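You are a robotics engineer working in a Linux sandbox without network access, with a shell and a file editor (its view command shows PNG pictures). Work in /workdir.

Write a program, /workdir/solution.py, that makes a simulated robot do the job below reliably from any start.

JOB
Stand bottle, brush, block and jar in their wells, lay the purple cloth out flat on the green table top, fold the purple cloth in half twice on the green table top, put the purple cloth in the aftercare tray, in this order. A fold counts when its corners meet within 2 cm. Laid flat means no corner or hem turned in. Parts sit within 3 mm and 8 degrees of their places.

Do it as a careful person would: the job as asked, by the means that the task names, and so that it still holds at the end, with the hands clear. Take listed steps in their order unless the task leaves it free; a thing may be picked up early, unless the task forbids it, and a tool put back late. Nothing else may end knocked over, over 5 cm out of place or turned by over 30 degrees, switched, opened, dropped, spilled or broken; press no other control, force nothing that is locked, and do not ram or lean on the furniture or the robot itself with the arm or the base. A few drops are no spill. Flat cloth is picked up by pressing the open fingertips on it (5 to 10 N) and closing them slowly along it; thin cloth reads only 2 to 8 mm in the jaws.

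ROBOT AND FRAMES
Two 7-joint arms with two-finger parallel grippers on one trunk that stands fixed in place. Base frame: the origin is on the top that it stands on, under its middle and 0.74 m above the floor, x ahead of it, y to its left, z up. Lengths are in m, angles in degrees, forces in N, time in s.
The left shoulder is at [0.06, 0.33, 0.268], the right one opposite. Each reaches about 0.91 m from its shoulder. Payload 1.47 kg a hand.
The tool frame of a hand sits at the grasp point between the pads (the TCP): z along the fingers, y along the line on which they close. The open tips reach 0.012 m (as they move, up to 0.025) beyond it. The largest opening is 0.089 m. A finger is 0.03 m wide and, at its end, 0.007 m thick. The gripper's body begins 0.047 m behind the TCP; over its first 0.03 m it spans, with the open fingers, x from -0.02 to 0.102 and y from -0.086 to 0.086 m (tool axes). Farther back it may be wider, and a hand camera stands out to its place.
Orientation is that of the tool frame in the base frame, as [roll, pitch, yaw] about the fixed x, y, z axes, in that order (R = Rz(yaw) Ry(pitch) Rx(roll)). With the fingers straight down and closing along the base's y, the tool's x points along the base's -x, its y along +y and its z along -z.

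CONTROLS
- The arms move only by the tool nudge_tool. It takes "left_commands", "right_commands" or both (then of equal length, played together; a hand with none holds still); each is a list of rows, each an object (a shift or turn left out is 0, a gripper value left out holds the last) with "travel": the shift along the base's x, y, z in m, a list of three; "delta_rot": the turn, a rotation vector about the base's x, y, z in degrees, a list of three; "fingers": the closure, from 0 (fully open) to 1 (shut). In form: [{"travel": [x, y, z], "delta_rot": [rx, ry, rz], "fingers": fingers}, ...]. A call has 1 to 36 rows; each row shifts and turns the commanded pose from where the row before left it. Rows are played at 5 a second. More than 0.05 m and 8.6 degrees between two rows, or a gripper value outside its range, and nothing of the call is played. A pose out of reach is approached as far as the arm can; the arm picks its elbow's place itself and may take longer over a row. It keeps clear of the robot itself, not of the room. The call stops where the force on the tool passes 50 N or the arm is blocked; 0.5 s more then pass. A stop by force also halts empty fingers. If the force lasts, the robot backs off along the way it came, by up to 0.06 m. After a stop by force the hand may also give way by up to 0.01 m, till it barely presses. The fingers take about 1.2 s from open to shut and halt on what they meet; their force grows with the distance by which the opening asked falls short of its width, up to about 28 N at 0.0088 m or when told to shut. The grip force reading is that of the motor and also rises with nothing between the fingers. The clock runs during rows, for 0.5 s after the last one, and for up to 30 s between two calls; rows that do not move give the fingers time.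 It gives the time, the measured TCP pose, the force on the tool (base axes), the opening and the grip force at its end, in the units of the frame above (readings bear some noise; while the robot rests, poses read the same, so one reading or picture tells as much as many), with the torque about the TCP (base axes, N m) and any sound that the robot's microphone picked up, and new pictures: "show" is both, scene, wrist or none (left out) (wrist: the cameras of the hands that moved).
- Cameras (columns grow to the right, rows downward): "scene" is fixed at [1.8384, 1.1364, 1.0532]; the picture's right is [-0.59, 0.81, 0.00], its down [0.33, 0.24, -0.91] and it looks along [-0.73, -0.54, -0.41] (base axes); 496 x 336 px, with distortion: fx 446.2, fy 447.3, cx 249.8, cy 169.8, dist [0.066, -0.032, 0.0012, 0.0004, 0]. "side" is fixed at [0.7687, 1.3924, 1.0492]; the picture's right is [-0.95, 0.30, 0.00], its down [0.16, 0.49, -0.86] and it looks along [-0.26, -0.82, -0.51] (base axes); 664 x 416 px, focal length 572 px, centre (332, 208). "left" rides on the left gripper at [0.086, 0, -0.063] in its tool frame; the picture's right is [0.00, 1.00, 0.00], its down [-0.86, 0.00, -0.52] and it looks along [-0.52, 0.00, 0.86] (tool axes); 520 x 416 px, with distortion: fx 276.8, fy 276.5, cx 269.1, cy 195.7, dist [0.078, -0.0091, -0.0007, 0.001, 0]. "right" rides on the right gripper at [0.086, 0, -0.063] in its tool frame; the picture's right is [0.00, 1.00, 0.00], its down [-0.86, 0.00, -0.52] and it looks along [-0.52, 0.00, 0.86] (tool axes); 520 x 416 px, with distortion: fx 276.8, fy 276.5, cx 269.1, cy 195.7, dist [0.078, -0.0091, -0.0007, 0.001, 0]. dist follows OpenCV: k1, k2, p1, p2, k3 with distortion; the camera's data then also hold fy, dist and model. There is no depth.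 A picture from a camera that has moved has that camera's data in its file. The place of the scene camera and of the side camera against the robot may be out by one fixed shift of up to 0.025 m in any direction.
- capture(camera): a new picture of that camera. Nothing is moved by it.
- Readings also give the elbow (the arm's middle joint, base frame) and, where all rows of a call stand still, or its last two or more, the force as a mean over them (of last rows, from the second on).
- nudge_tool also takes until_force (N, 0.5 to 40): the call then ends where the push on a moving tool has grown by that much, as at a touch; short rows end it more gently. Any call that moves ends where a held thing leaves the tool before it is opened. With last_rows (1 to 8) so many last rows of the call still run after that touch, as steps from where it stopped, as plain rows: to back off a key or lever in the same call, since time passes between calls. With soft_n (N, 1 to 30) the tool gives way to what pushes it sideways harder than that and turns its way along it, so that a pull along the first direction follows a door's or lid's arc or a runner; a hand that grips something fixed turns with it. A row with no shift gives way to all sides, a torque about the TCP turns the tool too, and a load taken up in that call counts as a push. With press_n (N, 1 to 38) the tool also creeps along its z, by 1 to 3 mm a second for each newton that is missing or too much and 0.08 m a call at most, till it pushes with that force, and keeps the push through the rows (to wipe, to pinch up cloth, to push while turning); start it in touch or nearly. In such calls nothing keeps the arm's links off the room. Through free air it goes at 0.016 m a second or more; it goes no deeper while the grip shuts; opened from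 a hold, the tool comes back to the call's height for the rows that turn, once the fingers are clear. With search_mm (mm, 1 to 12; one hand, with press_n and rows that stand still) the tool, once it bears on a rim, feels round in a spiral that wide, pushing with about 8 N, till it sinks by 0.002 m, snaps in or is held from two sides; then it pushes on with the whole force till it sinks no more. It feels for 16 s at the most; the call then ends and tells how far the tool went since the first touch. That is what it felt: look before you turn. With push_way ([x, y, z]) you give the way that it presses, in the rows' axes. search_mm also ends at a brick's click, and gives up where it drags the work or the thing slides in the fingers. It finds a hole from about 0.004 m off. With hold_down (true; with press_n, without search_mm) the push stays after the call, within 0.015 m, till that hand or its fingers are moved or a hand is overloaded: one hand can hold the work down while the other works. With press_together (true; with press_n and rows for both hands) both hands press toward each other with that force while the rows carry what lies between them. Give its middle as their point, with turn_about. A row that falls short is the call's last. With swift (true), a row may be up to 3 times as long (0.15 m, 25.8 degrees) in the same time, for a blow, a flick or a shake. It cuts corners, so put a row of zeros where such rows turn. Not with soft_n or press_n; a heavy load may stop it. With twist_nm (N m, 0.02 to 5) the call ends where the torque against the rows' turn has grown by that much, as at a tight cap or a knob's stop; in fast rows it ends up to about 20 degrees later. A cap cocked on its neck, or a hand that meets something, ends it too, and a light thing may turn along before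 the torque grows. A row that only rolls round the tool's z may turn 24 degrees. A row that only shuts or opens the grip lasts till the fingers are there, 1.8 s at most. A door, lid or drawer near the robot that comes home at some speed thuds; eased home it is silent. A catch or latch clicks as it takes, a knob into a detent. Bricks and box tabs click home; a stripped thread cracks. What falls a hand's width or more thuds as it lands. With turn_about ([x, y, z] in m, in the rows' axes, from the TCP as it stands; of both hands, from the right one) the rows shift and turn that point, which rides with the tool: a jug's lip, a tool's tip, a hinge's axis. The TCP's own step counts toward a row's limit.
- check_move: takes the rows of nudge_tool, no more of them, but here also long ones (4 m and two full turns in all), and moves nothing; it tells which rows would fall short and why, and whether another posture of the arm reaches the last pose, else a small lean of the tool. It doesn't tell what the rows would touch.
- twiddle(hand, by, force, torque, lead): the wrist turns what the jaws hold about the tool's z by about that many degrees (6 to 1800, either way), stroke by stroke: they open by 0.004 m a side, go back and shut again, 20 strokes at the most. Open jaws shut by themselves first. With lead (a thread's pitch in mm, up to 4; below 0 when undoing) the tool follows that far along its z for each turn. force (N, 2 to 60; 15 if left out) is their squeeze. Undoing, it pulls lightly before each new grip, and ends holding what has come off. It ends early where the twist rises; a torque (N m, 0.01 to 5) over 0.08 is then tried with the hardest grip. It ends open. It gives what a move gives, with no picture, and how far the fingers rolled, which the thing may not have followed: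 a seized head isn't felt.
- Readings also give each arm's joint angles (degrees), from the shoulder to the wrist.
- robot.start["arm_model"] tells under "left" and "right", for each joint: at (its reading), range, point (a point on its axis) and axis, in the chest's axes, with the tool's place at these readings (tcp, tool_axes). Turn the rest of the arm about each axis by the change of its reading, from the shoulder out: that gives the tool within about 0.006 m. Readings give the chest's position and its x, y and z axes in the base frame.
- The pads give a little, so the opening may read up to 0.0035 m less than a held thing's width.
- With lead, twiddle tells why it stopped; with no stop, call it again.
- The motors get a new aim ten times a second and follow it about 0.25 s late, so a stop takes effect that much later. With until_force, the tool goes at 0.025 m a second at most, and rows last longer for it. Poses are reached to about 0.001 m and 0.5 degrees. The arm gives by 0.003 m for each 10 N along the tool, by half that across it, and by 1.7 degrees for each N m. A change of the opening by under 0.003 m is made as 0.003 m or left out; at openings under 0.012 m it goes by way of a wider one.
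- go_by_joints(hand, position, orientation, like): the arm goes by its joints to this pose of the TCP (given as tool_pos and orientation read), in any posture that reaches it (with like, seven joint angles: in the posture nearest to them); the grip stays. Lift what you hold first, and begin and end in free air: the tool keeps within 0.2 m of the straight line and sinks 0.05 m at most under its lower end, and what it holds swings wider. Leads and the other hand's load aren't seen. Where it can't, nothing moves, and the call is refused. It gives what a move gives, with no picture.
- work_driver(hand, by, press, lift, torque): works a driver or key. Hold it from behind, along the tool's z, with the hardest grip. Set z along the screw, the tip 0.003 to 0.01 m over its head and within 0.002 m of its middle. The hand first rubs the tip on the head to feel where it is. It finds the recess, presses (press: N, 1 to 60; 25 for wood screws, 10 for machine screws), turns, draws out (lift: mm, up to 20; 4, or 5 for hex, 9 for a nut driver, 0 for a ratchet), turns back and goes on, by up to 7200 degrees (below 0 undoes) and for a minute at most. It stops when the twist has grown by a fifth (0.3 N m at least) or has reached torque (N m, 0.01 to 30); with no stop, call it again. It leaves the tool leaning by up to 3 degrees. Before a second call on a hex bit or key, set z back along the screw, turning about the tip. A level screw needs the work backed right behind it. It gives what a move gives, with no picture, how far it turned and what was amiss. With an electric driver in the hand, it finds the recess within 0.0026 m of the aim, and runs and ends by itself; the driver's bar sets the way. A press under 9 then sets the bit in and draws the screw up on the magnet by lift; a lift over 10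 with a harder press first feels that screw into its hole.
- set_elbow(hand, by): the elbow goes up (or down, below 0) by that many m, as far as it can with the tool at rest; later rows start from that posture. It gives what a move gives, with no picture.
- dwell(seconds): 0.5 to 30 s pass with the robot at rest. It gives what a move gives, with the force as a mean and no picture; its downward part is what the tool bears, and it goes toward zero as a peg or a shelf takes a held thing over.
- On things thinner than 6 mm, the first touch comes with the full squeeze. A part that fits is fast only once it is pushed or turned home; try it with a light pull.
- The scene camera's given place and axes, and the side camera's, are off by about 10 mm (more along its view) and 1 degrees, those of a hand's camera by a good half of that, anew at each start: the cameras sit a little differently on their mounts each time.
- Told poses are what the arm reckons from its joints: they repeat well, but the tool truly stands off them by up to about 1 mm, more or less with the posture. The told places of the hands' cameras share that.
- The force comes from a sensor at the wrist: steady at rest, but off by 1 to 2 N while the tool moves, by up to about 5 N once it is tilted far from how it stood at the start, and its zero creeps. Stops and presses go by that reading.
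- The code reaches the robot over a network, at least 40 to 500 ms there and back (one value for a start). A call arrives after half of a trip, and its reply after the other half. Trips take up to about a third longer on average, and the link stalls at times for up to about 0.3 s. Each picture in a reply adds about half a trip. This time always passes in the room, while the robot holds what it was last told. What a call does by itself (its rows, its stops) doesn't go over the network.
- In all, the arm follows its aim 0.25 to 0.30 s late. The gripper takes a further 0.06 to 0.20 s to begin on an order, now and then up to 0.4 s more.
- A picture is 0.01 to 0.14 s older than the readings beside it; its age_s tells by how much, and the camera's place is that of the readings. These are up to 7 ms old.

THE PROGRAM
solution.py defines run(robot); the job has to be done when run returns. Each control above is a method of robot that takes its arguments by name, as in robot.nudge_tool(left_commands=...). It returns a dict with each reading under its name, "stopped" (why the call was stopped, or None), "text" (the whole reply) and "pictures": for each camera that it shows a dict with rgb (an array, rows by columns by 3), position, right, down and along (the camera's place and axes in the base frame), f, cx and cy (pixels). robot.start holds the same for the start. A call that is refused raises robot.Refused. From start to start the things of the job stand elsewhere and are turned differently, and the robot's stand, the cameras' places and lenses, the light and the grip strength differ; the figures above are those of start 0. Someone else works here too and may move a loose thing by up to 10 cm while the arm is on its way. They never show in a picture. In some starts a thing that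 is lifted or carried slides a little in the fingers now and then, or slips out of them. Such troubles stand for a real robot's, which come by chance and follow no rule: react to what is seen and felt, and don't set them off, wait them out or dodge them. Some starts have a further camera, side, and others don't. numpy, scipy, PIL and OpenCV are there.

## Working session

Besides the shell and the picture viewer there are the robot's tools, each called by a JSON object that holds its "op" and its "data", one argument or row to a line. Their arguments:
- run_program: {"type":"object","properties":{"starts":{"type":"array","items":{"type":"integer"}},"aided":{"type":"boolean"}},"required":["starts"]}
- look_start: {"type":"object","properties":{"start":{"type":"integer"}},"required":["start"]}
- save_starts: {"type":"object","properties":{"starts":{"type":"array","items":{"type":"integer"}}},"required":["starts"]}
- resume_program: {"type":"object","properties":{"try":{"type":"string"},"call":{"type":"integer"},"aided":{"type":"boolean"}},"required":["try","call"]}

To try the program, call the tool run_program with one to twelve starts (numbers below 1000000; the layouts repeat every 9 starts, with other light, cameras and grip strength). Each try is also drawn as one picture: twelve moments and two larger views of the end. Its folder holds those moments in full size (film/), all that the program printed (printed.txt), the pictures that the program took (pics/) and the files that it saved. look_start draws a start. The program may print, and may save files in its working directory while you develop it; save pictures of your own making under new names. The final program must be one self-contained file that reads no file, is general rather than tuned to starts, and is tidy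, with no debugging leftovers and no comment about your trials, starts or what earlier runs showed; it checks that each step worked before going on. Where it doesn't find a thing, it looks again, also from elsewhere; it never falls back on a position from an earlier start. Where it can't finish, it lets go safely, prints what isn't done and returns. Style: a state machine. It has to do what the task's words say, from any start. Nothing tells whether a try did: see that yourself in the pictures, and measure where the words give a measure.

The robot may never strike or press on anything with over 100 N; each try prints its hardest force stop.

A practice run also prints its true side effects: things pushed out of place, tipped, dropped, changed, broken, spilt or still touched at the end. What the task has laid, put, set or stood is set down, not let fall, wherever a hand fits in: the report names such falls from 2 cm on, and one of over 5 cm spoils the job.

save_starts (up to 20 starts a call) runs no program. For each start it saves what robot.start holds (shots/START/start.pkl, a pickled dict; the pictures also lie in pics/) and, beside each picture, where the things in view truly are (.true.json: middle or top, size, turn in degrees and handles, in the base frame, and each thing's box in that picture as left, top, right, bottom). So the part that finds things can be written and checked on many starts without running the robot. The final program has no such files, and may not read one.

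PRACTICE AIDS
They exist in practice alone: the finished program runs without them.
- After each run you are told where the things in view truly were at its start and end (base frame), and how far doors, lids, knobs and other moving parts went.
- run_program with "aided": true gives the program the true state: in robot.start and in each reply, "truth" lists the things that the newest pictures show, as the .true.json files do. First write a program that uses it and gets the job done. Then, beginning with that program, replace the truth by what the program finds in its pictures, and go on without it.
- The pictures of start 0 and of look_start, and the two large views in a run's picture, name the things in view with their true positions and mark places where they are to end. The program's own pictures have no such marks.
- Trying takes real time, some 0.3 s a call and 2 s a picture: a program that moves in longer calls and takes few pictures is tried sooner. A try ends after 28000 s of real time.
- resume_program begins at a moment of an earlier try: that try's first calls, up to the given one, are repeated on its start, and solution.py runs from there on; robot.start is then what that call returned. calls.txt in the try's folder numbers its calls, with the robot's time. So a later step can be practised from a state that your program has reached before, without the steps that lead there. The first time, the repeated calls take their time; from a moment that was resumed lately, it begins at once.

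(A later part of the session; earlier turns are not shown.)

{"op": "run_program", "data": {
  "starts": [117,118,119,120,121,122,123,124,125,126,127,110],
  "aided": true
}}

```text
start 117: the program ran to its end; ended at 690 s after 300 calls; force stops 0; side effects: none; picture: runs/108_start117/film.png
truly, at the start (base frame, m): aftercare tray middle [0.339, -0.394, 0.014], turned 86.0 degrees; chain wash bottle middle [0.187, -0.213, 0.04], turned 103.0 degrees; chain brush middle [0.267, -0.153, 0.038], turned 98.0 degrees; buffing block middle [0.357, -0.254, 0.03], turned 100.0 degrees; polish jar middle [0.466, -0.193, 0.021], turned 91.0 degrees; purple cloth middle [0.341, 0.232, 0.013], its own corners [[0.457, 0.168, 0.001], [0.467, 0.328, 0.003], [0.196, 0.3, 0.001], [0.206, 0.143, 0.007]], 62% lying open; green table top top [0.185, -0.072, 0.0], turned -90.0 degrees; aftercare tray top [0.371, -0.396, 0.004], turned -94.0 degrees; wooden tray middle [0.228, 0.145, 0.009], turned 85.0 degrees
truly, at the end (base frame, m): aftercare tray middle [0.338, -0.394, 0.014], turned 85.0 degrees; chain wash bottle middle [0.24, -0.453, 0.044], turned 102.0 degrees; chain brush middle [0.243, -0.411, 0.042], turned 77.0 degrees; buffing block middle [0.247, -0.373, 0.034], turned 84.0 degrees; polish jar middle [0.251, -0.326, 0.025], turned 90.0 degrees; purple cloth middle [0.377, -0.401, 0.008], its own corners [[0.312, -0.327, 0.006], [0.32, -0.326, 0.007], [0.311, -0.342, 0.015], [0.321, -0.332, 0.005]], 26% lying open; green table top top [0.185, -0.072, 0.0], turned -90.0 degrees; aftercare tray top [0.37, -0.397, 0.004], turned -95.0 degrees; wooden tray middle [0.228, 0.145, 0.009], turned 85.0 degrees; battery pack middle [0.27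, 0.468, 0.025], turned 90.0 degrees; red lead middle [0.385, 0.538, 0.003]; yellow lead middle [0.465, 0.538, 0.003]; lens stand middle [0.269, 0.57, 0.055], turned 90.0 degrees

start 118: the program ran to its end; ended at 174 s after 77 calls; force stops 0; side effects: none; picture: runs/108_start118/film.png
truly, at the start (base frame, m): aftercare tray middle [0.288, -0.376, 0.014], turned 89.0 degrees; chain wash bottle middle [0.164, -0.109, 0.04], turned 126.0 degrees; chain brush middle [0.238, -0.128, 0.038], turned 94.0 degrees; buffing block middle [0.415, -0.167, 0.03], turned 61.0 degrees; polish jar middle [0.486, -0.286, 0.021], turned 66.0 degrees; purple cloth middle [0.341, 0.232, 0.012], its own corners [[0.458, 0.135, 0.026], [0.464, 0.327, 0.003], [0.195, 0.302, 0.001], [0.205, 0.142, 0.007]], 63% lying open; green table top top [0.185, -0.072, 0.0], turned -90.0 degrees; aftercare tray top [0.32, -0.376, 0.004], turned -91.0 degrees; wooden tray middle [0.299, 0.153, 0.009], turned 81.0 degrees
truly, at the end (base frame, m): aftercare tray middle [0.287, -0.377, 0.014], turned 90.0 degrees; chain wash bottle middle [0.194, -0.444, 0.044], turned 126.0 degrees; chain brush middle [0.194, -0.401, 0.042], turned 80.0 degrees; buffing block middle [0.195, -0.364, 0.034], turned 90.0 degrees; polish jar middle [0.486, -0.286, 0.021], turned 66.0 degrees; purple cloth middle [0.341, 0.232, 0.012], its own corners [[0.458, 0.135, 0.026], [0.464, 0.327, 0.003], [0.195, 0.302, 0.001], [0.205, 0.142, 0.007]], 63% lying open; green table top top [0.185, -0.072, 0.0], turned -90.0 degrees; aftercare tray top [0.319, -0.377, 0.004], turned -90.0 degrees; wooden tray middle [0.299, 0.153, 0.009], turned 81.0 degrees; battery pack middle [0.27, 0.468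, 0.025], turned 90.0 degrees; red lead middle [0.385, 0.538, 0.003]; lens stand middle [0.269, 0.57, 0.055], turned 90.0 degrees

start 119: the program ran to its end; ended at 472 s after 205 calls; force stops 0; side effects: none; picture: runs/108_start119/film.png
truly, at the start (base frame, m): aftercare tray middle [0.357, -0.382, 0.014], turned 88.0 degrees; chain wash bottle middle [0.359, -0.16, 0.04], turned 76.0 degrees; chain brush middle [0.26, -0.176, 0.038], turned 77.0 degrees; buffing block middle [0.353, -0.112, 0.03], turned 113.0 degrees; polish jar middle [0.442, -0.112, 0.021], turned 86.0 degrees; purple cloth middle [0.341, 0.232, 0.013], its own corners [[0.453, 0.169, 0.001], [0.467, 0.329, 0.003], [0.196, 0.301, 0.001], [0.205, 0.143, 0.007]], 61% lying open; green table top top [0.185, -0.072, 0.0], turned -90.0 degrees; aftercare tray top [0.389, -0.383, 0.004], turned -92.0 degrees; wooden tray middle [0.245, 0.145, 0.009], turned 82.0 degrees
truly, at the end (base frame, m): aftercare tray middle [0.357, -0.382, 0.014], turned 89.0 degrees; chain wash bottle middle [0.263, -0.447, 0.044], turned 77.0 degrees; chain brush middle [0.264, -0.405, 0.042], turned 8.0 degrees; buffing block middle [0.265, -0.368, 0.034], turned 89.0 degrees; polish jar middle [0.267, -0.318, 0.025], turned 86.0 degrees; purple cloth middle [0.389, -0.391, 0.009], its own corners [[0.318, -0.317, 0.005], [0.322, -0.335, 0.011], [0.32, -0.33, 0.005], [0.319, -0.333, 0.006]], 27% lying open; green table top top [0.185, -0.072, 0.0], turned -90.0 degrees; aftercare tray top [0.389, -0.383, 0.004], turned -91.0 degrees; wooden tray middle [0.245, 0.145, 0.009], turned 82.0 degrees; battery pack middle [0.27, 0.468, 0.025], turned 90.0 degrees; red lead middle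 [0.385, 0.538, 0.003]; yellow lead middle [0.465, 0.538, 0.003]; lens stand middle [0.269, 0.57, 0.055], turned 90.0 degrees

start 120: the program ran to its end; ended at 496 s after 216 calls; force stops 0; side effects: ck cloth on the floor; picture: runs/108_start120/film.png
truly, at the start (base frame, m): aftercare tray middle [0.369, -0.384, 0.014], turned 89.0 degrees; chain wash bottle middle [0.346, -0.156, 0.04], turned 124.0 degrees; chain brush middle [0.2, -0.131, 0.038], turned 78.0 degrees; buffing block middle [0.333, -0.235, 0.03], turned 71.0 degrees; polish jar middle [0.481, -0.157, 0.021], turned 67.0 degrees; purple cloth middle [0.341, 0.231, 0.015], its own corners [[0.459, 0.182, 0.006], [0.465, 0.319, 0.023], [0.198, 0.301, 0.006], [0.205, 0.143, 0.007]], 60% lying open; green table top top [0.185, -0.073, 0.0], turned -90.0 degrees; aftercare tray top [0.401, -0.384, 0.004], turned -91.0 degrees; wooden tray middle [0.303, 0.222, 0.009], turned 91.0 degrees
truly, at the end (base frame, m): aftercare tray middle [0.369, -0.389, 0.014], turned 87.0 degrees; chain wash bottle middle [0.273, -0.451, 0.044], turned 122.0 degrees; chain brush middle [0.275, -0.409, 0.042], turned 31.0 degrees; buffing block middle [0.277, -0.371, 0.034], turned 86.0 degrees; polish jar middle [0.281, -0.324, 0.025], turned 67.0 degrees; purple cloth middle [0.528, -0.109, -0.729], its own corners [[0.635, -0.143, -0.738], [0.461, -0.246, -0.739], [0.436, -0.142, -0.722], [0.5, -0.038, -0.735]], 46% lying open; green table top top [0.185, -0.073, 0.0], turned -90.0 degrees; aftercare tray top [0.401, -0.391, 0.004], turned -93.0 degrees; wooden tray middle [0.303, 0.222, 0.009], turned 91.0 degrees; battery pack middle [0.27, 0.468, 0.025], turned 90.0 degrees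; red lead middle [0.385, 0.538, 0.003]; yellow lead middle [0.465, 0.538, 0.003]; lens stand middle [0.269, 0.57, 0.055], turned 90.0 degrees

start 121: the program ran to its end; ended at 618 s after 263 calls; force stops 0; side effects: ck cloth on the floor; picture: runs/108_start121/film.png
truly, at the start (base frame, m): aftercare tray middle [0.339, -0.39, 0.014], turned 84.0 degrees; chain wash bottle middle [0.207, -0.148, 0.04], turned 53.0 degrees; chain brush middle [0.245, -0.201, 0.038], turned 113.0 degrees; buffing block middle [0.321, -0.172, 0.03], turned 81.0 degrees; polish jar middle [0.432, -0.148, 0.021], turned 116.0 degrees; purple cloth middle [0.341, 0.232, 0.013], its own corners [[0.452, 0.19, 0.009], [0.468, 0.327, 0.003], [0.196, 0.3, 0.001], [0.204, 0.144, 0.007]], 61% lying open; green table top top [0.185, -0.072, 0.0], turned -90.0 degrees; aftercare tray top [0.371, -0.393, 0.004], turned -96.0 degrees; wooden tray middle [0.271, 0.138, 0.009], turned 94.0 degrees
truly, at the end (base frame, m): aftercare tray middle [0.339, -0.389, 0.014], turned 85.0 degrees; chain wash bottle middle [0.242, -0.448, 0.044], turned 54.0 degrees; chain brush middle [0.245, -0.406, 0.042], turned 70.0 degrees; buffing block middle [0.249, -0.37, 0.034], turned 85.0 degrees; polish jar middle [0.253, -0.32, 0.025], turned 116.0 degrees; purple cloth middle [0.546, -0.107, -0.731], its own corners [[0.546, -0.229, -0.739], [0.434, -0.034, -0.737], [0.65, -0.044, -0.739], [0.538, -0.225, -0.737]], 48% lying open; green table top top [0.185, -0.072, 0.0], turned -90.0 degrees; aftercare tray top [0.371, -0.392, 0.004], turned -95.0 degrees; wooden tray middle [0.271, 0.138, 0.009], turned 94.0 degrees; battery pack middle [0.27, 0.468, 0.025],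 turned 90.0 degrees; red lead middle [0.385, 0.538, 0.003]; yellow lead middle [0.465, 0.538, 0.003]; lens stand middle [0.269, 0.57, 0.055], turned 90.0 degrees

start 122: the program ran to its end; ended at 464 s after 217 calls; force stops 0; side effects: none; picture: runs/108_start122/film.png
truly, at the start (base frame, m): aftercare tray middle [0.379, -0.384, 0.014], turned 90.0 degrees; chain wash bottle middle [0.257, -0.12, 0.04], turned 106.0 degrees; chain brush middle [0.313, -0.132, 0.038], turned 110.0 degrees; buffing block middle [0.405, -0.221, 0.03], turned 89.0 degrees; polish jar middle [0.464, -0.135, 0.021], turned 109.0 degrees; purple cloth middle [0.341, 0.23, 0.014], its own corners [[0.463, 0.172, 0.006], [0.462, 0.318, 0.006], [0.196, 0.299, 0.008], [0.204, 0.143, 0.007]], 60% lying open; green table top top [0.185, -0.073, 0.0], turned -90.0 degrees; aftercare tray top [0.411, -0.384, 0.004], turned -90.0 degrees; wooden tray middle [0.338, 0.216, 0.009], turned 93.0 degrees
truly, at the end (base frame, m): aftercare tray middle [0.38, -0.385, 0.014], turned 90.0 degrees; chain wash bottle middle [0.288, -0.452, 0.044], turned 106.0 degrees; chain brush middle [0.288, -0.41, 0.042], turned 110.0 degrees; buffing block middle [0.288, -0.373, 0.034], turned 89.0 degrees; polish jar middle [0.288, -0.323, 0.025], turned 109.0 degrees; purple cloth middle [0.42, -0.397, 0.01], its own corners [[0.347, -0.318, 0.007], [0.434, -0.386, 0.007], [0.399, -0.353, 0.007], [0.353, -0.318, 0.005]], 28% lying open; green table top top [0.185, -0.073, 0.0], turned -90.0 degrees; aftercare tray top [0.412, -0.385, 0.004], turned -90.0 degrees; wooden tray middle [0.339, 0.216, 0.009], turned 93.0 degrees; battery pack middle [0.27, 0.468, 0.025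], turned 90.0 degrees; red lead middle [0.385, 0.538, 0.003]; yellow lead middle [0.465, 0.538, 0.003]; lens stand middle [0.269, 0.57, 0.055], turned 90.0 degrees

start 123: the program ran to its end; ended at 436 s after 225 calls; force stops 0; side effects: ck cloth on the floor; picture: runs/108_start123/film.png
truly, at the start (base frame, m): aftercare tray middle [0.378, -0.396, 0.014], turned 88.0 degrees; chain wash bottle middle [0.306, -0.148, 0.04], turned 52.0 degrees; chain brush middle [0.245, -0.127, 0.038], turned 65.0 degrees; buffing block middle [0.349, -0.235, 0.03], turned 117.0 degrees; polish jar middle [0.416, -0.135, 0.021], turned 98.0 degrees; purple cloth middle [0.341, 0.235, 0.011], its own corners [[0.455, 0.157, 0.001], [0.467, 0.328, 0.003], [0.196, 0.299, 0.001], [0.208, 0.145, 0.006]], 61% lying open; green table top top [0.185, -0.072, 0.0], turned -90.0 degrees; aftercare tray top [0.41, -0.398, 0.004], turned -92.0 degrees; wooden tray middle [0.277, 0.115, 0.009], turned 70.0 degrees
truly, at the end (base frame, m): aftercare tray middle [0.377, -0.397, 0.014], turned 88.0 degrees; chain wash bottle middle [0.283, -0.462, 0.044], turned 53.0 degrees; chain brush middle [0.284, -0.42, 0.042], turned 45.0 degrees; buffing block middle [0.285, -0.383, 0.034], turned 88.0 degrees; polish jar middle [0.287, -0.333, 0.025], turned 98.0 degrees; purple cloth middle [0.588, -0.191, -0.733], its own corners [[0.445, -0.138, -0.739], [0.63, -0.293, -0.736], [0.725, -0.193, -0.739], [0.504, -0.096, -0.729]], 50% lying open; green table top top [0.185, -0.072, 0.0], turned -90.0 degrees; aftercare tray top [0.409, -0.398, 0.004], turned -92.0 degrees; wooden tray middle [0.281, 0.153, 0.009], turned 79.0 degrees; battery pack middle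 [0.27, 0.468, 0.025], turned 90.0 degrees; red lead middle [0.385, 0.538, 0.003]; yellow lead middle [0.465, 0.538, 0.003]; lens stand middle [0.269, 0.57, 0.055], turned 90.0 degrees

start 124: the program ran to its end; ended at 515 s after 251 calls; force stops 0; side effects: none; picture: runs/108_start124/film.png
truly, at the start (base frame, m): aftercare tray middle [0.372, -0.402, 0.014], turned 93.0 degrees; chain wash bottle middle [0.273, -0.257, 0.04], turned 66.0 degrees; chain brush middle [0.23, -0.166, 0.038], turned 57.0 degrees; buffing block middle [0.356, -0.131, 0.03], turned 54.0 degrees; polish jar middle [0.493, -0.118, 0.021], turned 116.0 degrees; purple cloth middle [0.341, 0.233, 0.011], its own corners [[0.443, 0.186, 0.003], [0.467, 0.328, 0.003], [0.196, 0.299, 0.001], [0.204, 0.145, 0.007]], 61% lying open; green table top top [0.185, -0.072, 0.0], turned -90.0 degrees; aftercare tray top [0.404, -0.4, 0.004], turned -87.0 degrees; wooden tray middle [0.262, 0.129, 0.009], turned 84.0 degrees
truly, at the end (base frame, m): aftercare tray middle [0.375, -0.405, 0.014], turned 92.0 degrees; chain wash bottle middle [0.285, -0.476, 0.044], turned 67.0 degrees; chain brush middle [0.283, -0.433, 0.042], turned 11.0 degrees; buffing block middle [0.282, -0.396, 0.034], turned 91.0 degrees; polish jar middle [0.28, -0.346, 0.025], turned 117.0 degrees; purple cloth middle [0.412, -0.396, 0.008], its own corners [[0.341, -0.331, 0.007], [0.343, -0.33, 0.009], [0.339, -0.343, 0.01], [0.347, -0.331, 0.005]], 27% lying open; green table top top [0.185, -0.072, 0.0], turned -90.0 degrees; aftercare tray top [0.407, -0.403, 0.004], turned -88.0 degrees; wooden tray middle [0.262, 0.129, 0.009], turned 84.0 degrees; battery pack middle [0.27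, 0.468, 0.025], turned 90.0 degrees; red lead middle [0.385, 0.538, 0.003]; yellow lead middle [0.465, 0.538, 0.003]; lens stand middle [0.269, 0.57, 0.055], turned 90.0 degrees

start 125: the program ran to its end; ended at 620 s after 240 calls; force stops 0; side effects: none; picture: runs/108_start125/film.png
truly, at the start (base frame, m): aftercare tray middle [0.301, -0.399, 0.014], turned 85.0 degrees; chain wash bottle middle [0.176, -0.23, 0.04], turned 62.0 degrees; chain brush middle [0.257, -0.221, 0.038], turned 96.0 degrees; buffing block middle [0.328, -0.251, 0.03], turned 90.0 degrees; polish jar middle [0.472, -0.19, 0.021], turned 129.0 degrees; purple cloth middle [0.341, 0.238, 0.01], its own corners [[0.447, 0.18, 0.001], [0.468, 0.328, 0.003], [0.196, 0.3, 0.001], [0.207, 0.143, 0.007]], 61% lying open; green table top top [0.185, -0.072, 0.0], turned -90.0 degrees; aftercare tray top [0.333, -0.401, 0.004], turned -95.0 degrees; wooden tray middle [0.272, 0.119, 0.009], turned 103.0 degrees
truly, at the end (base frame, m): aftercare tray middle [0.299, -0.399, 0.014], turned 84.0 degrees; chain wash bottle middle [0.2, -0.457, 0.044], turned 61.0 degrees; chain brush middle [0.205, -0.415, 0.042], turned 49.0 degrees; buffing block middle [0.209, -0.377, 0.034], turned 84.0 degrees; polish jar middle [0.215, -0.329, 0.025], turned 127.0 degrees; purple cloth middle [0.333, -0.403, 0.008], its own corners [[0.276, -0.327, 0.007], [0.273, -0.327, 0.009], [0.269, -0.336, 0.01], [0.28, -0.331, 0.005]], 27% lying open; green table top top [0.185, -0.072, 0.0], turned -90.0 degrees; aftercare tray top [0.331, -0.402, 0.004], turned -96.0 degrees; wooden tray middle [0.272, 0.142, 0.009], turned 97.0 degrees; battery pack middle [0.27, 0.468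, 0.025], turned 90.0 degrees; red lead middle [0.385, 0.538, 0.003]; yellow lead middle [0.465, 0.538, 0.003]; lens stand middle [0.269, 0.57, 0.055], turned 90.0 degrees

start 126: the program ran to its end; ended at 440 s after 222 calls; force stops 0; side effects: ck cloth on the floor; picture: runs/108_start126/film.png
truly, at the start (base frame, m): aftercare tray middle [0.339, -0.394, 0.014], turned 86.0 degrees; chain wash bottle middle [0.187, -0.213, 0.04], turned 103.0 degrees; chain brush middle [0.267, -0.153, 0.038], turned 98.0 degrees; buffing block middle [0.357, -0.254, 0.03], turned 100.0 degrees; polish jar middle [0.466, -0.194, 0.021], turned 91.0 degrees; purple cloth middle [0.341, 0.231, 0.013], its own corners [[0.457, 0.168, 0.001], [0.467, 0.327, 0.003], [0.196, 0.3, 0.001], [0.206, 0.143, 0.007]], 62% lying open; green table top top [0.185, -0.073, 0.0], turned -90.0 degrees; aftercare tray top [0.371, -0.396, 0.004], turned -94.0 degrees; wooden tray middle [0.228, 0.145, 0.009], turned 85.0 degrees
truly, at the end (base frame, m): aftercare tray middle [0.339, -0.396, 0.014], turned 86.0 degrees; chain wash bottle middle [0.243, -0.456, 0.044], turned 103.0 degrees; chain brush middle [0.246, -0.414, 0.042], turned 77.0 degrees; buffing block middle [0.249, -0.377, 0.034], turned 85.0 degrees; polish jar middle [0.252, -0.328, 0.025], turned 91.0 degrees; purple cloth middle [0.539, -0.185, -0.735], its own corners [[0.492, 0.0, -0.727], [0.708, -0.148, -0.739], [0.543, -0.373, -0.738], [0.409, -0.185, -0.739]], 75% lying open; green table top top [0.185, -0.073, 0.0], turned -90.0 degrees; aftercare tray top [0.371, -0.398, 0.004], turned -94.0 degrees; wooden tray middle [0.228, 0.145, 0.009], turned 85.0 degrees; battery pack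 middle [0.27, 0.468, 0.025], turned 90.0 degrees; red lead middle [0.385, 0.538, 0.003]; yellow lead middle [0.465, 0.538, 0.003]; lens stand middle [0.269, 0.57, 0.055], turned 90.0 degrees

start 127: the program ran to its end; ended at 586 s after 271 calls; force stops 0; side effects: ck cloth on the floor; picture: runs/108_start127/film.png
truly, at the start (base frame, m): aftercare tray middle [0.288, -0.376, 0.014], turned 89.0 degrees; chain wash bottle middle [0.164, -0.109, 0.04], turned 126.0 degrees; chain brush middle [0.238, -0.128, 0.038], turned 94.0 degrees; buffing block middle [0.415, -0.167, 0.03], turned 61.0 degrees; polish jar middle [0.486, -0.286, 0.021], turned 66.0 degrees; purple cloth middle [0.341, 0.232, 0.012], its own corners [[0.458, 0.135, 0.026], [0.464, 0.327, 0.003], [0.195, 0.302, 0.001], [0.205, 0.142, 0.007]], 63% lying open; green table top top [0.185, -0.073, 0.0], turned -90.0 degrees; aftercare tray top [0.32, -0.376, 0.004], turned -91.0 degrees; wooden tray middle [0.299, 0.153, 0.009], turned 81.0 degrees
truly, at the end (base frame, m): aftercare tray middle [0.288, -0.376, 0.014], turned 90.0 degrees; chain wash bottle middle [0.196, -0.443, 0.044], turned 126.0 degrees; chain brush middle [0.195, -0.4, 0.042], turned 74.0 degrees; buffing block middle [0.196, -0.363, 0.034], turned 89.0 degrees; polish jar middle [0.197, -0.313, 0.025], turned 66.0 degrees; purple cloth middle [0.55, -0.106, -0.727], its own corners [[0.52, -0.282, -0.739], [0.6, -0.043, -0.737], [0.419, -0.044, -0.719], [0.648, -0.083, -0.739]], 39% lying open; green table top top [0.185, -0.073, 0.0], turned -90.0 degrees; aftercare tray top [0.32, -0.376, 0.004], turned -90.0 degrees; wooden tray middle [0.299, 0.153, 0.009], turned 81.0 degrees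; battery pack middle [0.27, 0.468, 0.025], turned 90.0 degrees; red lead middle [0.385, 0.538, 0.003]; yellow lead middle [0.465, 0.538, 0.003]; lens stand middle [0.269, 0.57, 0.055], turned 90.0 degrees

start 110: the program ran to its end; ended at 442 s after 214 calls; force stops 0; side effects: none; picture: runs/108_start110/film.png
truly, at the start (base frame, m): aftercare tray middle [0.357, -0.382, 0.014], turned 88.0 degrees; chain wash bottle middle [0.359, -0.16, 0.04], turned 76.0 degrees; chain brush middle [0.26, -0.176, 0.038], turned 77.0 degrees; buffing block middle [0.353, -0.112, 0.03], turned 113.0 degrees; polish jar middle [0.442, -0.112, 0.021], turned 86.0 degrees; purple cloth middle [0.341, 0.232, 0.013], its own corners [[0.453, 0.169, 0.001], [0.467, 0.329, 0.003], [0.196, 0.301, 0.001], [0.205, 0.143, 0.007]], 61% lying open; green table top top [0.185, -0.072, 0.0], turned -90.0 degrees; aftercare tray top [0.389, -0.383, 0.004], turned -92.0 degrees; wooden tray middle [0.245, 0.145, 0.009], turned 82.0 degrees
truly, at the end (base frame, m): aftercare tray middle [0.357, -0.382, 0.014], turned 88.0 degrees; chain wash bottle middle [0.264, -0.447, 0.044], turned 77.0 degrees; chain brush middle [0.265, -0.405, 0.042], turned 78.0 degrees; buffing block middle [0.265, -0.368, 0.034], turned 89.0 degrees; polish jar middle [0.267, -0.318, 0.025], turned 86.0 degrees; purple cloth middle [0.396, -0.389, 0.009], its own corners [[0.327, -0.313, 0.007], [0.417, -0.367, 0.007], [0.343, -0.331, 0.008], [0.331, -0.312, 0.005]], 28% lying open; green table top top [0.185, -0.072, 0.0], turned -90.0 degrees; aftercare tray top [0.389, -0.383, 0.004], turned -92.0 degrees; wooden tray middle [0.245, 0.145, 0.009], turned 82.0 degrees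; battery pack middle [0.27, 0.468, 0.025], turned 90.0 degrees; red lead middle [0.385, 0.538, 0.003]; yellow lead middle [0.465, 0.538, 0.003]; lens stand middle [0.269, 0.57, 0.055], turned 90.0 degrees
```

```bash
cd /workdir && python3 dev/sum.py 108; grep -H "FAULT" runs/108_*/log.txt | cut -c6-
```

```text
108_start110 L2 Srgsrgsrgsrgsf.MD.L.P.1.h.(6)2.h.(108)Tc(105)!
108_start117 L0 Srgsrgsrgsrgsf.MDX.MD.L.LX.L.P.L.P.1.h.(15)2.h.(17)Tc(20)!
      1 x DRAW_CLOTH: the fingers have not caught the cloth
      1 x LAY_FLAT: the fingers have not caught the cloth
108_start118 L1 SrgsrgsrgsXfXfXfXfXfXfXfXfX!
      1 x SEAT_PART: stopped in row 2 (right hand): the arm was blocked (arm near the robot's body); the com
      1 x FIND_PARTS: stopped in row 5 (right hand): the arm was blocked (arm near the robot's body); the co
      3 x FIND_PARTS: stopped in row 2 (right hand): the arm was blocked (arm near the robot's body); the co
      4 x FIND_PARTS: stopped in row 1 (right hand): the arm was blocked (arm near the robot's body); the co
108_start119 L2 Srgsrgsrgsrgsf.MD.L.P.1.h.(8)2.h.(16)Tc(19)!
108_start120 L3 Srgsrgsrgsrgsf.MD.L.L.X.X.X.X.X.X.X.X(212)!
      8 x FIND_CLOTH: the cloth is not to be seen
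108_start121 L4 Srgsrgsrgsrgsf.MD.L.P.1.L.X.X.X.X.X.X.X.X(225)!
      8 x FIND_CLOTH: the cloth is not to be seen
108_start122 L5 Srgsrgsrgsrgsf.MD.L.P.1.h.(6)2.h.(108)Tc(110)!
108_start123 L6 Srgsrgsrgsrgsf.M.MD.L.L.X.X.X.X.X.X.X.X(285)!
      8 x FIND_CLOTH: the cloth is not to be seen
108_start124 L7 SrgsrgsrgsrgXfrgsf.MD.L.P.1.h.(8)2.h.(13)Tch.c(15)!
      1 x CARRY_PART: stopped in row 6 (right hand): the held thing left the tool; the commanded pose is now
108_start125 L8 Srgsrgsrgsrgsf.M.MD.LD.L.P.1.h.(8)2.h.(13)Tc(13)!
108_start126 L0 Srgsrgsrgsrgsf.MD.L.L.X.X.X.X.X.X.X.X(377)!
      8 x FIND_CLOTH: the cloth is not to be seen
108_start127 L1 SfrgsrgsrgsrgsXf.MD.L.P.1.L.X.X.X.X.X.X.X.X(259)!
      1 x SEAT_PART: the arm fell short
      8 x FIND_CLOTH: the cloth is not to be seen
108_start110/log.txt:> FAULT FOLD_TWICE right 11 21
108_start117/log.txt:> FAULT LAY_FLAT left 13 35
108_start119/log.txt:> FAULT DRAW_CLOTH left 22 33
108_start120/log.txt:> FAULT LAY_FLAT left 17 35
108_start121/log.txt:> FAULT FOLD_ONCE right 4 18
108_start122/log.txt:> FAULT FOLD_TWICE right 8 21
108_start123/log.txt:> FAULT LAY_FLAT left 11 37
108_start124/log.txt:> FAULT STOW_CLOTH right 36 47
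108_start125/log.txt:> FAULT DRAW_CLOTH left 20 31
108_start126/log.txt:> FAULT LAY_FLAT right 18 35
108_start127/log.txt:> FAULT FOLD_ONCE left 3 18
```

```bash
cd /workdir && awk '/^STATE REACH_PART/{n++} n>=3' runs/108_start118/log.txt | sed 's/F\[[^]]*\]//g' | cut -c1-260 | head -60; echo ----; awk '/^STATE REACH_PART/{n++} n>=4' runs/108_start127/log.txt | sed 's/F\[[^]]*\]//g' | cut -c1-200 | head -42
```

```text
STATE REACH_PART 128.3 n 48
  check every row is in reach
  #50 131s nudge  r p[0.1934, -0.3965, 0.1686]  w0.0294 q[6, -32, -1, 159, 161, -56, 107]  
  #51 133s go_by  r p[0.3912, -0.4394, 0.3663]  w0.0294 q[-22, -23, 43, 142, 115, -59, 89]  
  #52 135s go_by  r p[0.548, -0.1895, 0.5159]  w0.0294 q[-54, -16, 90, 126, 69, -59, 72]  
  #53 138s go_by  r p[0.4813, 0.0964, 0.5261]  w0.0294 q[-75, -32, 90, 120, -27, -69, 78]  
  #54 140s go_by  r p[0.4137, -0.1678, 0.1706]  w0.0294 q[-98, -58, 86, 112, -121, -82, 91]  
  #55 142s nudge  r p[0.4139, -0.1663, 0.1191]  w0.0797 q[-99, -60, 91, 116, -117, -76, 89]  
  #56 capture right REACH_PART
> found block 1.805673831170295 (array([ 0.4144, -0.1668,  0.03  ]), array([0., 0., 1.]))
STATE GRIP_PART 141.9 n 56
  #57 144s nudge  r p[0.414, -0.1663, 0.1193]  w0.0454 q[-99, -60, 91, 116, -117, -76, 89]  
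  #58 148s nudge {'until_force': 6} r p[0.4143, -0.166, 0.0551]  w0.0454 q[-102, -63, 99, 119, -110, -70, 86]  
  #59 151s nudge  r p[0.4143, -0.166, 0.055]  w0.0301 q[-102, -63, 99, 119, -110, -70, 86]  
  #60 capture right GRIP_PART
> foot 0.87 45 [-0.0005 -0.0008  0.    ]
> in hand [0.77, 0.77]
STATE CARRY_PART 150.6 n 60
  #61 153s nudge  r p[0.4139, -0.1664, 0.0949]  w0.0301 q[-100, -61, 94, 117, -114, -74, 88]  
  #62 156s nudge  r p[0.195, -0.3642, 0.0912]  w0.0301 q[-58, -27, 31, 164, -159, -41, 45]  
STATE SEAT_PART 156.5 n 62
  #63 capture right SEAT_PART
> in hand [0.86, 0.86]
> slide [ 0.001  -0.     -0.0004] [ 0.     -0.3736  0.0013]
> foot 1.0 44 [0.0001 0.0006 0.    ]
> well 0.94 140 [-0.      0.0001  0.    ]
> TRUE block err of held-seat (mm) [ 0.3 -0.8 -0.2]
> step [-0.0005  0.0006 -0.0318] [-0.     -0.     -0.1281]
  #64 158s nudge  r p[0.1946, -0.3635, 0.0871]  w0.0301 q[-58, -26, 32, 165, -159, -40, 45]  
  #65 161s nudge {'until_force': 5} r p[0.1948, -0.3634, 0.0589]  w0.0301 q[-60, -19, 35, 166, -159, -32, 46] STOP stopped in row 10 (right hand): the force on the tool changed by as much as was asked 
  #66 162s nudge  r p[0.1948, -0.3634, 0.0589]  w0.0381 q[-60, -19, 35, 166, -159, -32, 46]  
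  #67 163s nudge  r p[0.1946, -0.3631, 0.0599]  w0.0381 q[-60, -20, 35, 166, -159, -32, 46] STOP stopped in row 2 (right hand): the arm was blocked (arm near the robot's body) 
> SEAT_PART: stopped in row 2 (right hand): the arm was blocked (arm near the robot's body); the commanded pose is now the measured one
STATE LET_GO 163.3 n 67
  check every row is in reach
  #69 166s nudge  r p[0.1947, -0.3633, 0.17]  w0.0381 q[-49, -37, 21, 157, -166, -58, 51]  
STATE FIND_PARTS 165.5 n 69
  #70 168s nudge  r p[0.2257, -0.3675, 0.1859]  w0.0877 q[-58, -31, 33, 149, -164, -61, 69] STOP stopped in row 5 (right hand): the arm was blocked (arm near the robot's body) 
> FIND_PARTS: stopped in row 5 (right hand): the arm was blocked (arm near the robot's body); the commanded pose is now the measured one
STATE LET_GO 167.5 n 70
STATE FIND_PARTS 167.5 n 70
  #71 169s nudge  r p[0.2266, -0.3683, 0.1863]  w0.0883 q[-59, -31, 34, 149, -164, -61, 70] STOP stopped in row 2 (right hand): the arm was blocked (arm near the robot's body) 
> FIND_PARTS: stopped in row 2 (right hand): the arm was blocked (arm near the robot's body); the commanded pose is now the measured one
STATE LET_GO 168.6 n 71
STATE FIND_PARTS 168.6 n 71
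  #72 170s nudge  r p[0.227, -0.3683, 0.186]  w0.0883 q[-59, -31, 34, 148, -164, -61, 71] STOP stopped in row 2 (right hand): the arm was blocked (arm near the robot's body) 
> FIND_PARTS: stopped in row 2 (right hand): the arm was blocked (arm near the robot's body); the commanded pose is now the measured one
STATE LET_GO 169.6 n 72
STATE FIND_PARTS 169.6 n 72
  #73 171s nudge  r p[0.228, -0.3684, 0.1866]  w0.0883 q[-59, -31, 34, 148, -164, -61, 71] STOP stopped in row 2 (right hand): the arm was blocked (arm near the robot's body) 
> FIND_PARTS: stopped in row 2 (right hand): the arm was blocked (arm near the robot's body); the commanded pose is now the measured one
STATE LET_GO 170.6 n 73
STATE FIND_PARTS 170.6 n 73
  #74 172s nudge  r p[0.228, -0.3684, 0.1866]  w0.0883 q[-59, -31, 34, 148, -164, -61, 71] STOP stopped in row 1 (right hand): the arm was blocked (arm near the robot's body) 
> FIND_PARTS: stopped in row 1 (right hand): the arm was blocked (arm near the robot's body); the commanded pose is now the measured one
STATE LET_GO 171.5 n 74
STATE FIND_PARTS 171.5 n 74
  #75 172s nudge  r p[0.228, -0.3684, 0.1866]  w0.0883 q[-59, -31, 34, 148, -164, -61, 71] STOP stopped in row 1 (right hand): the arm was blocked (arm near the robot's body) 
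> FIND_PARTS: stopped in row 1 (right hand): the arm was blocked (arm near the robot's body); the commanded pose is now the measured one
STATE LET_GO 172.4 n 75
----
STATE REACH_PART 191.5 n 76
  #77 198s nudge  r p[0.4876, -0.2835, 0.1192]  w0.0796 q[-129, -57, 110, 90, -140, -75, 98]  
  #78 capture right REACH_PART
> found jar 1.9584568728330454 (array([ 0.4856, -0.2855,  0.021 ]), array([0., 0., 1.]))
  cpu 3.0
STATE GRIP_PART 197.8 n 78
  #79 200s nudge  r p[0.4875, -0.2824, 0.1193]  w0.0568 q[-129, -57, 110, 90, -140, -75, 98]  
  #80 204s nudge {'until_force': 6} r p[0.4879, -0.2823, 0.0542]  w0.0568 q[-130, -62, 115, 92, -136, -69, 97]  
  #81 206s nudge  r p[0.4879, -0.2823, 0.0544]  w0.0405 q[-130, -62, 115, 92, -136, -69, 97]  
  #82 capture right GRIP_PART
> foot 0.98 53 [-0.0002 -0.0002  0.    ]
> in hand [0.86, 0.88]
STATE CARRY_PART 206.5 n 82
  #83 209s nudge  r p[0.4878, -0.2831, 0.0947]  w0.0405 q[-129, -59, 112, 91, -139, -72, 98]  
  #84 212s nudge  r p[0.2055, -0.3104, 0.0941]  w0.0405 q[-65, -37, 70, 157, -151, -50, 97]  
STATE SEAT_PART 211.8 n 84
  #85 capture right SEAT_PART
> in hand [0.82, 0.82]
> slide [ 0.0006  0.0002 -0.0006] [ 0.0015 -1.1591  0.0057]
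> foot 1.0 52 [0.0001 0.0001 0.    ]
> well 0.72 68 [ 0.0006 -0.0001  0.    ]
> TRUE jar err of held-seat (mm) [-1.1 -1.1 -0.1]
> step [-0.0071 -0.0001 -0.0359] [-0.3193 -0.1486  0.0004]
  #86 215s nudge  r p[0.1994, -0.3101, 0.0868]  w0.0405 q[-50, -19, 67, 156, -171, -43, 128]  
  #87 218s nudge {'until_force': 5} r p[0.1987, -0.3095, 0.0584]  w0.0405 q[-68, -23, 82, 157, -161, -38, 116] STOP stopped in row 10 (right hand): the force on the tool changed by as much as was aske
  #88 219s nudge  r p[0.1988, -0.3095, 0.0583]  w0.0492 q[-68, -23, 82, 157, -161, -38, 116]  
  #89 220s nudge  r p[0.1988, -0.3098, 0.0811]  w0.0492 q[-59, -25, 72, 157, -162, -43, 116]  
> SEAT_PART: the arm fell short
STATE LET_GO 220.4 n 89
  check every row is in reach
  #91 223s nudge  r p[0.1985, -0.3096, 0.1705]  w0.0492 q[-32, -29, 43, 151, -172, -61, 121]  
STATE FIND_PARTS 223.1 n 91
  #92 225s go_by  r p[0.4105, -0.1838, 0.2181]  w0.0492 q[-21, -28, 29, 146, -134, -25, 94]  
  #93 227s go_by  r p[0.5453, -0.2818, 0.3581]  w0.0492 q[-11, -28, 14, 143, -89, 11, 59]  
  #94 230s go_by  r p[0.3488, -0.3763, 0.2554]  w0.0492 q[8, -26, -13, 135, -7, 83, -2]  
  #95 231s nudge  r p[0.3488, -0.3763, 0.2554]  w0.0887 q[8, -26, -13, 135, -6, 83, -2]  
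  #96 capture right FIND_PARTS
> sits bottle 0.96 0.75 [0.0009 0.0003 0.0001]
> sits brush 0.95 0.92 [0.0001 0.0001 0.0004]
> sits block 0.92 0.69 [ 0.0006 -0.0007  0.002 ]
> sits jar 0.9 0.95 [ 0.0007  0.0001 -0.0012]
STATE FIND_CLOTH 231.1 n 96
```

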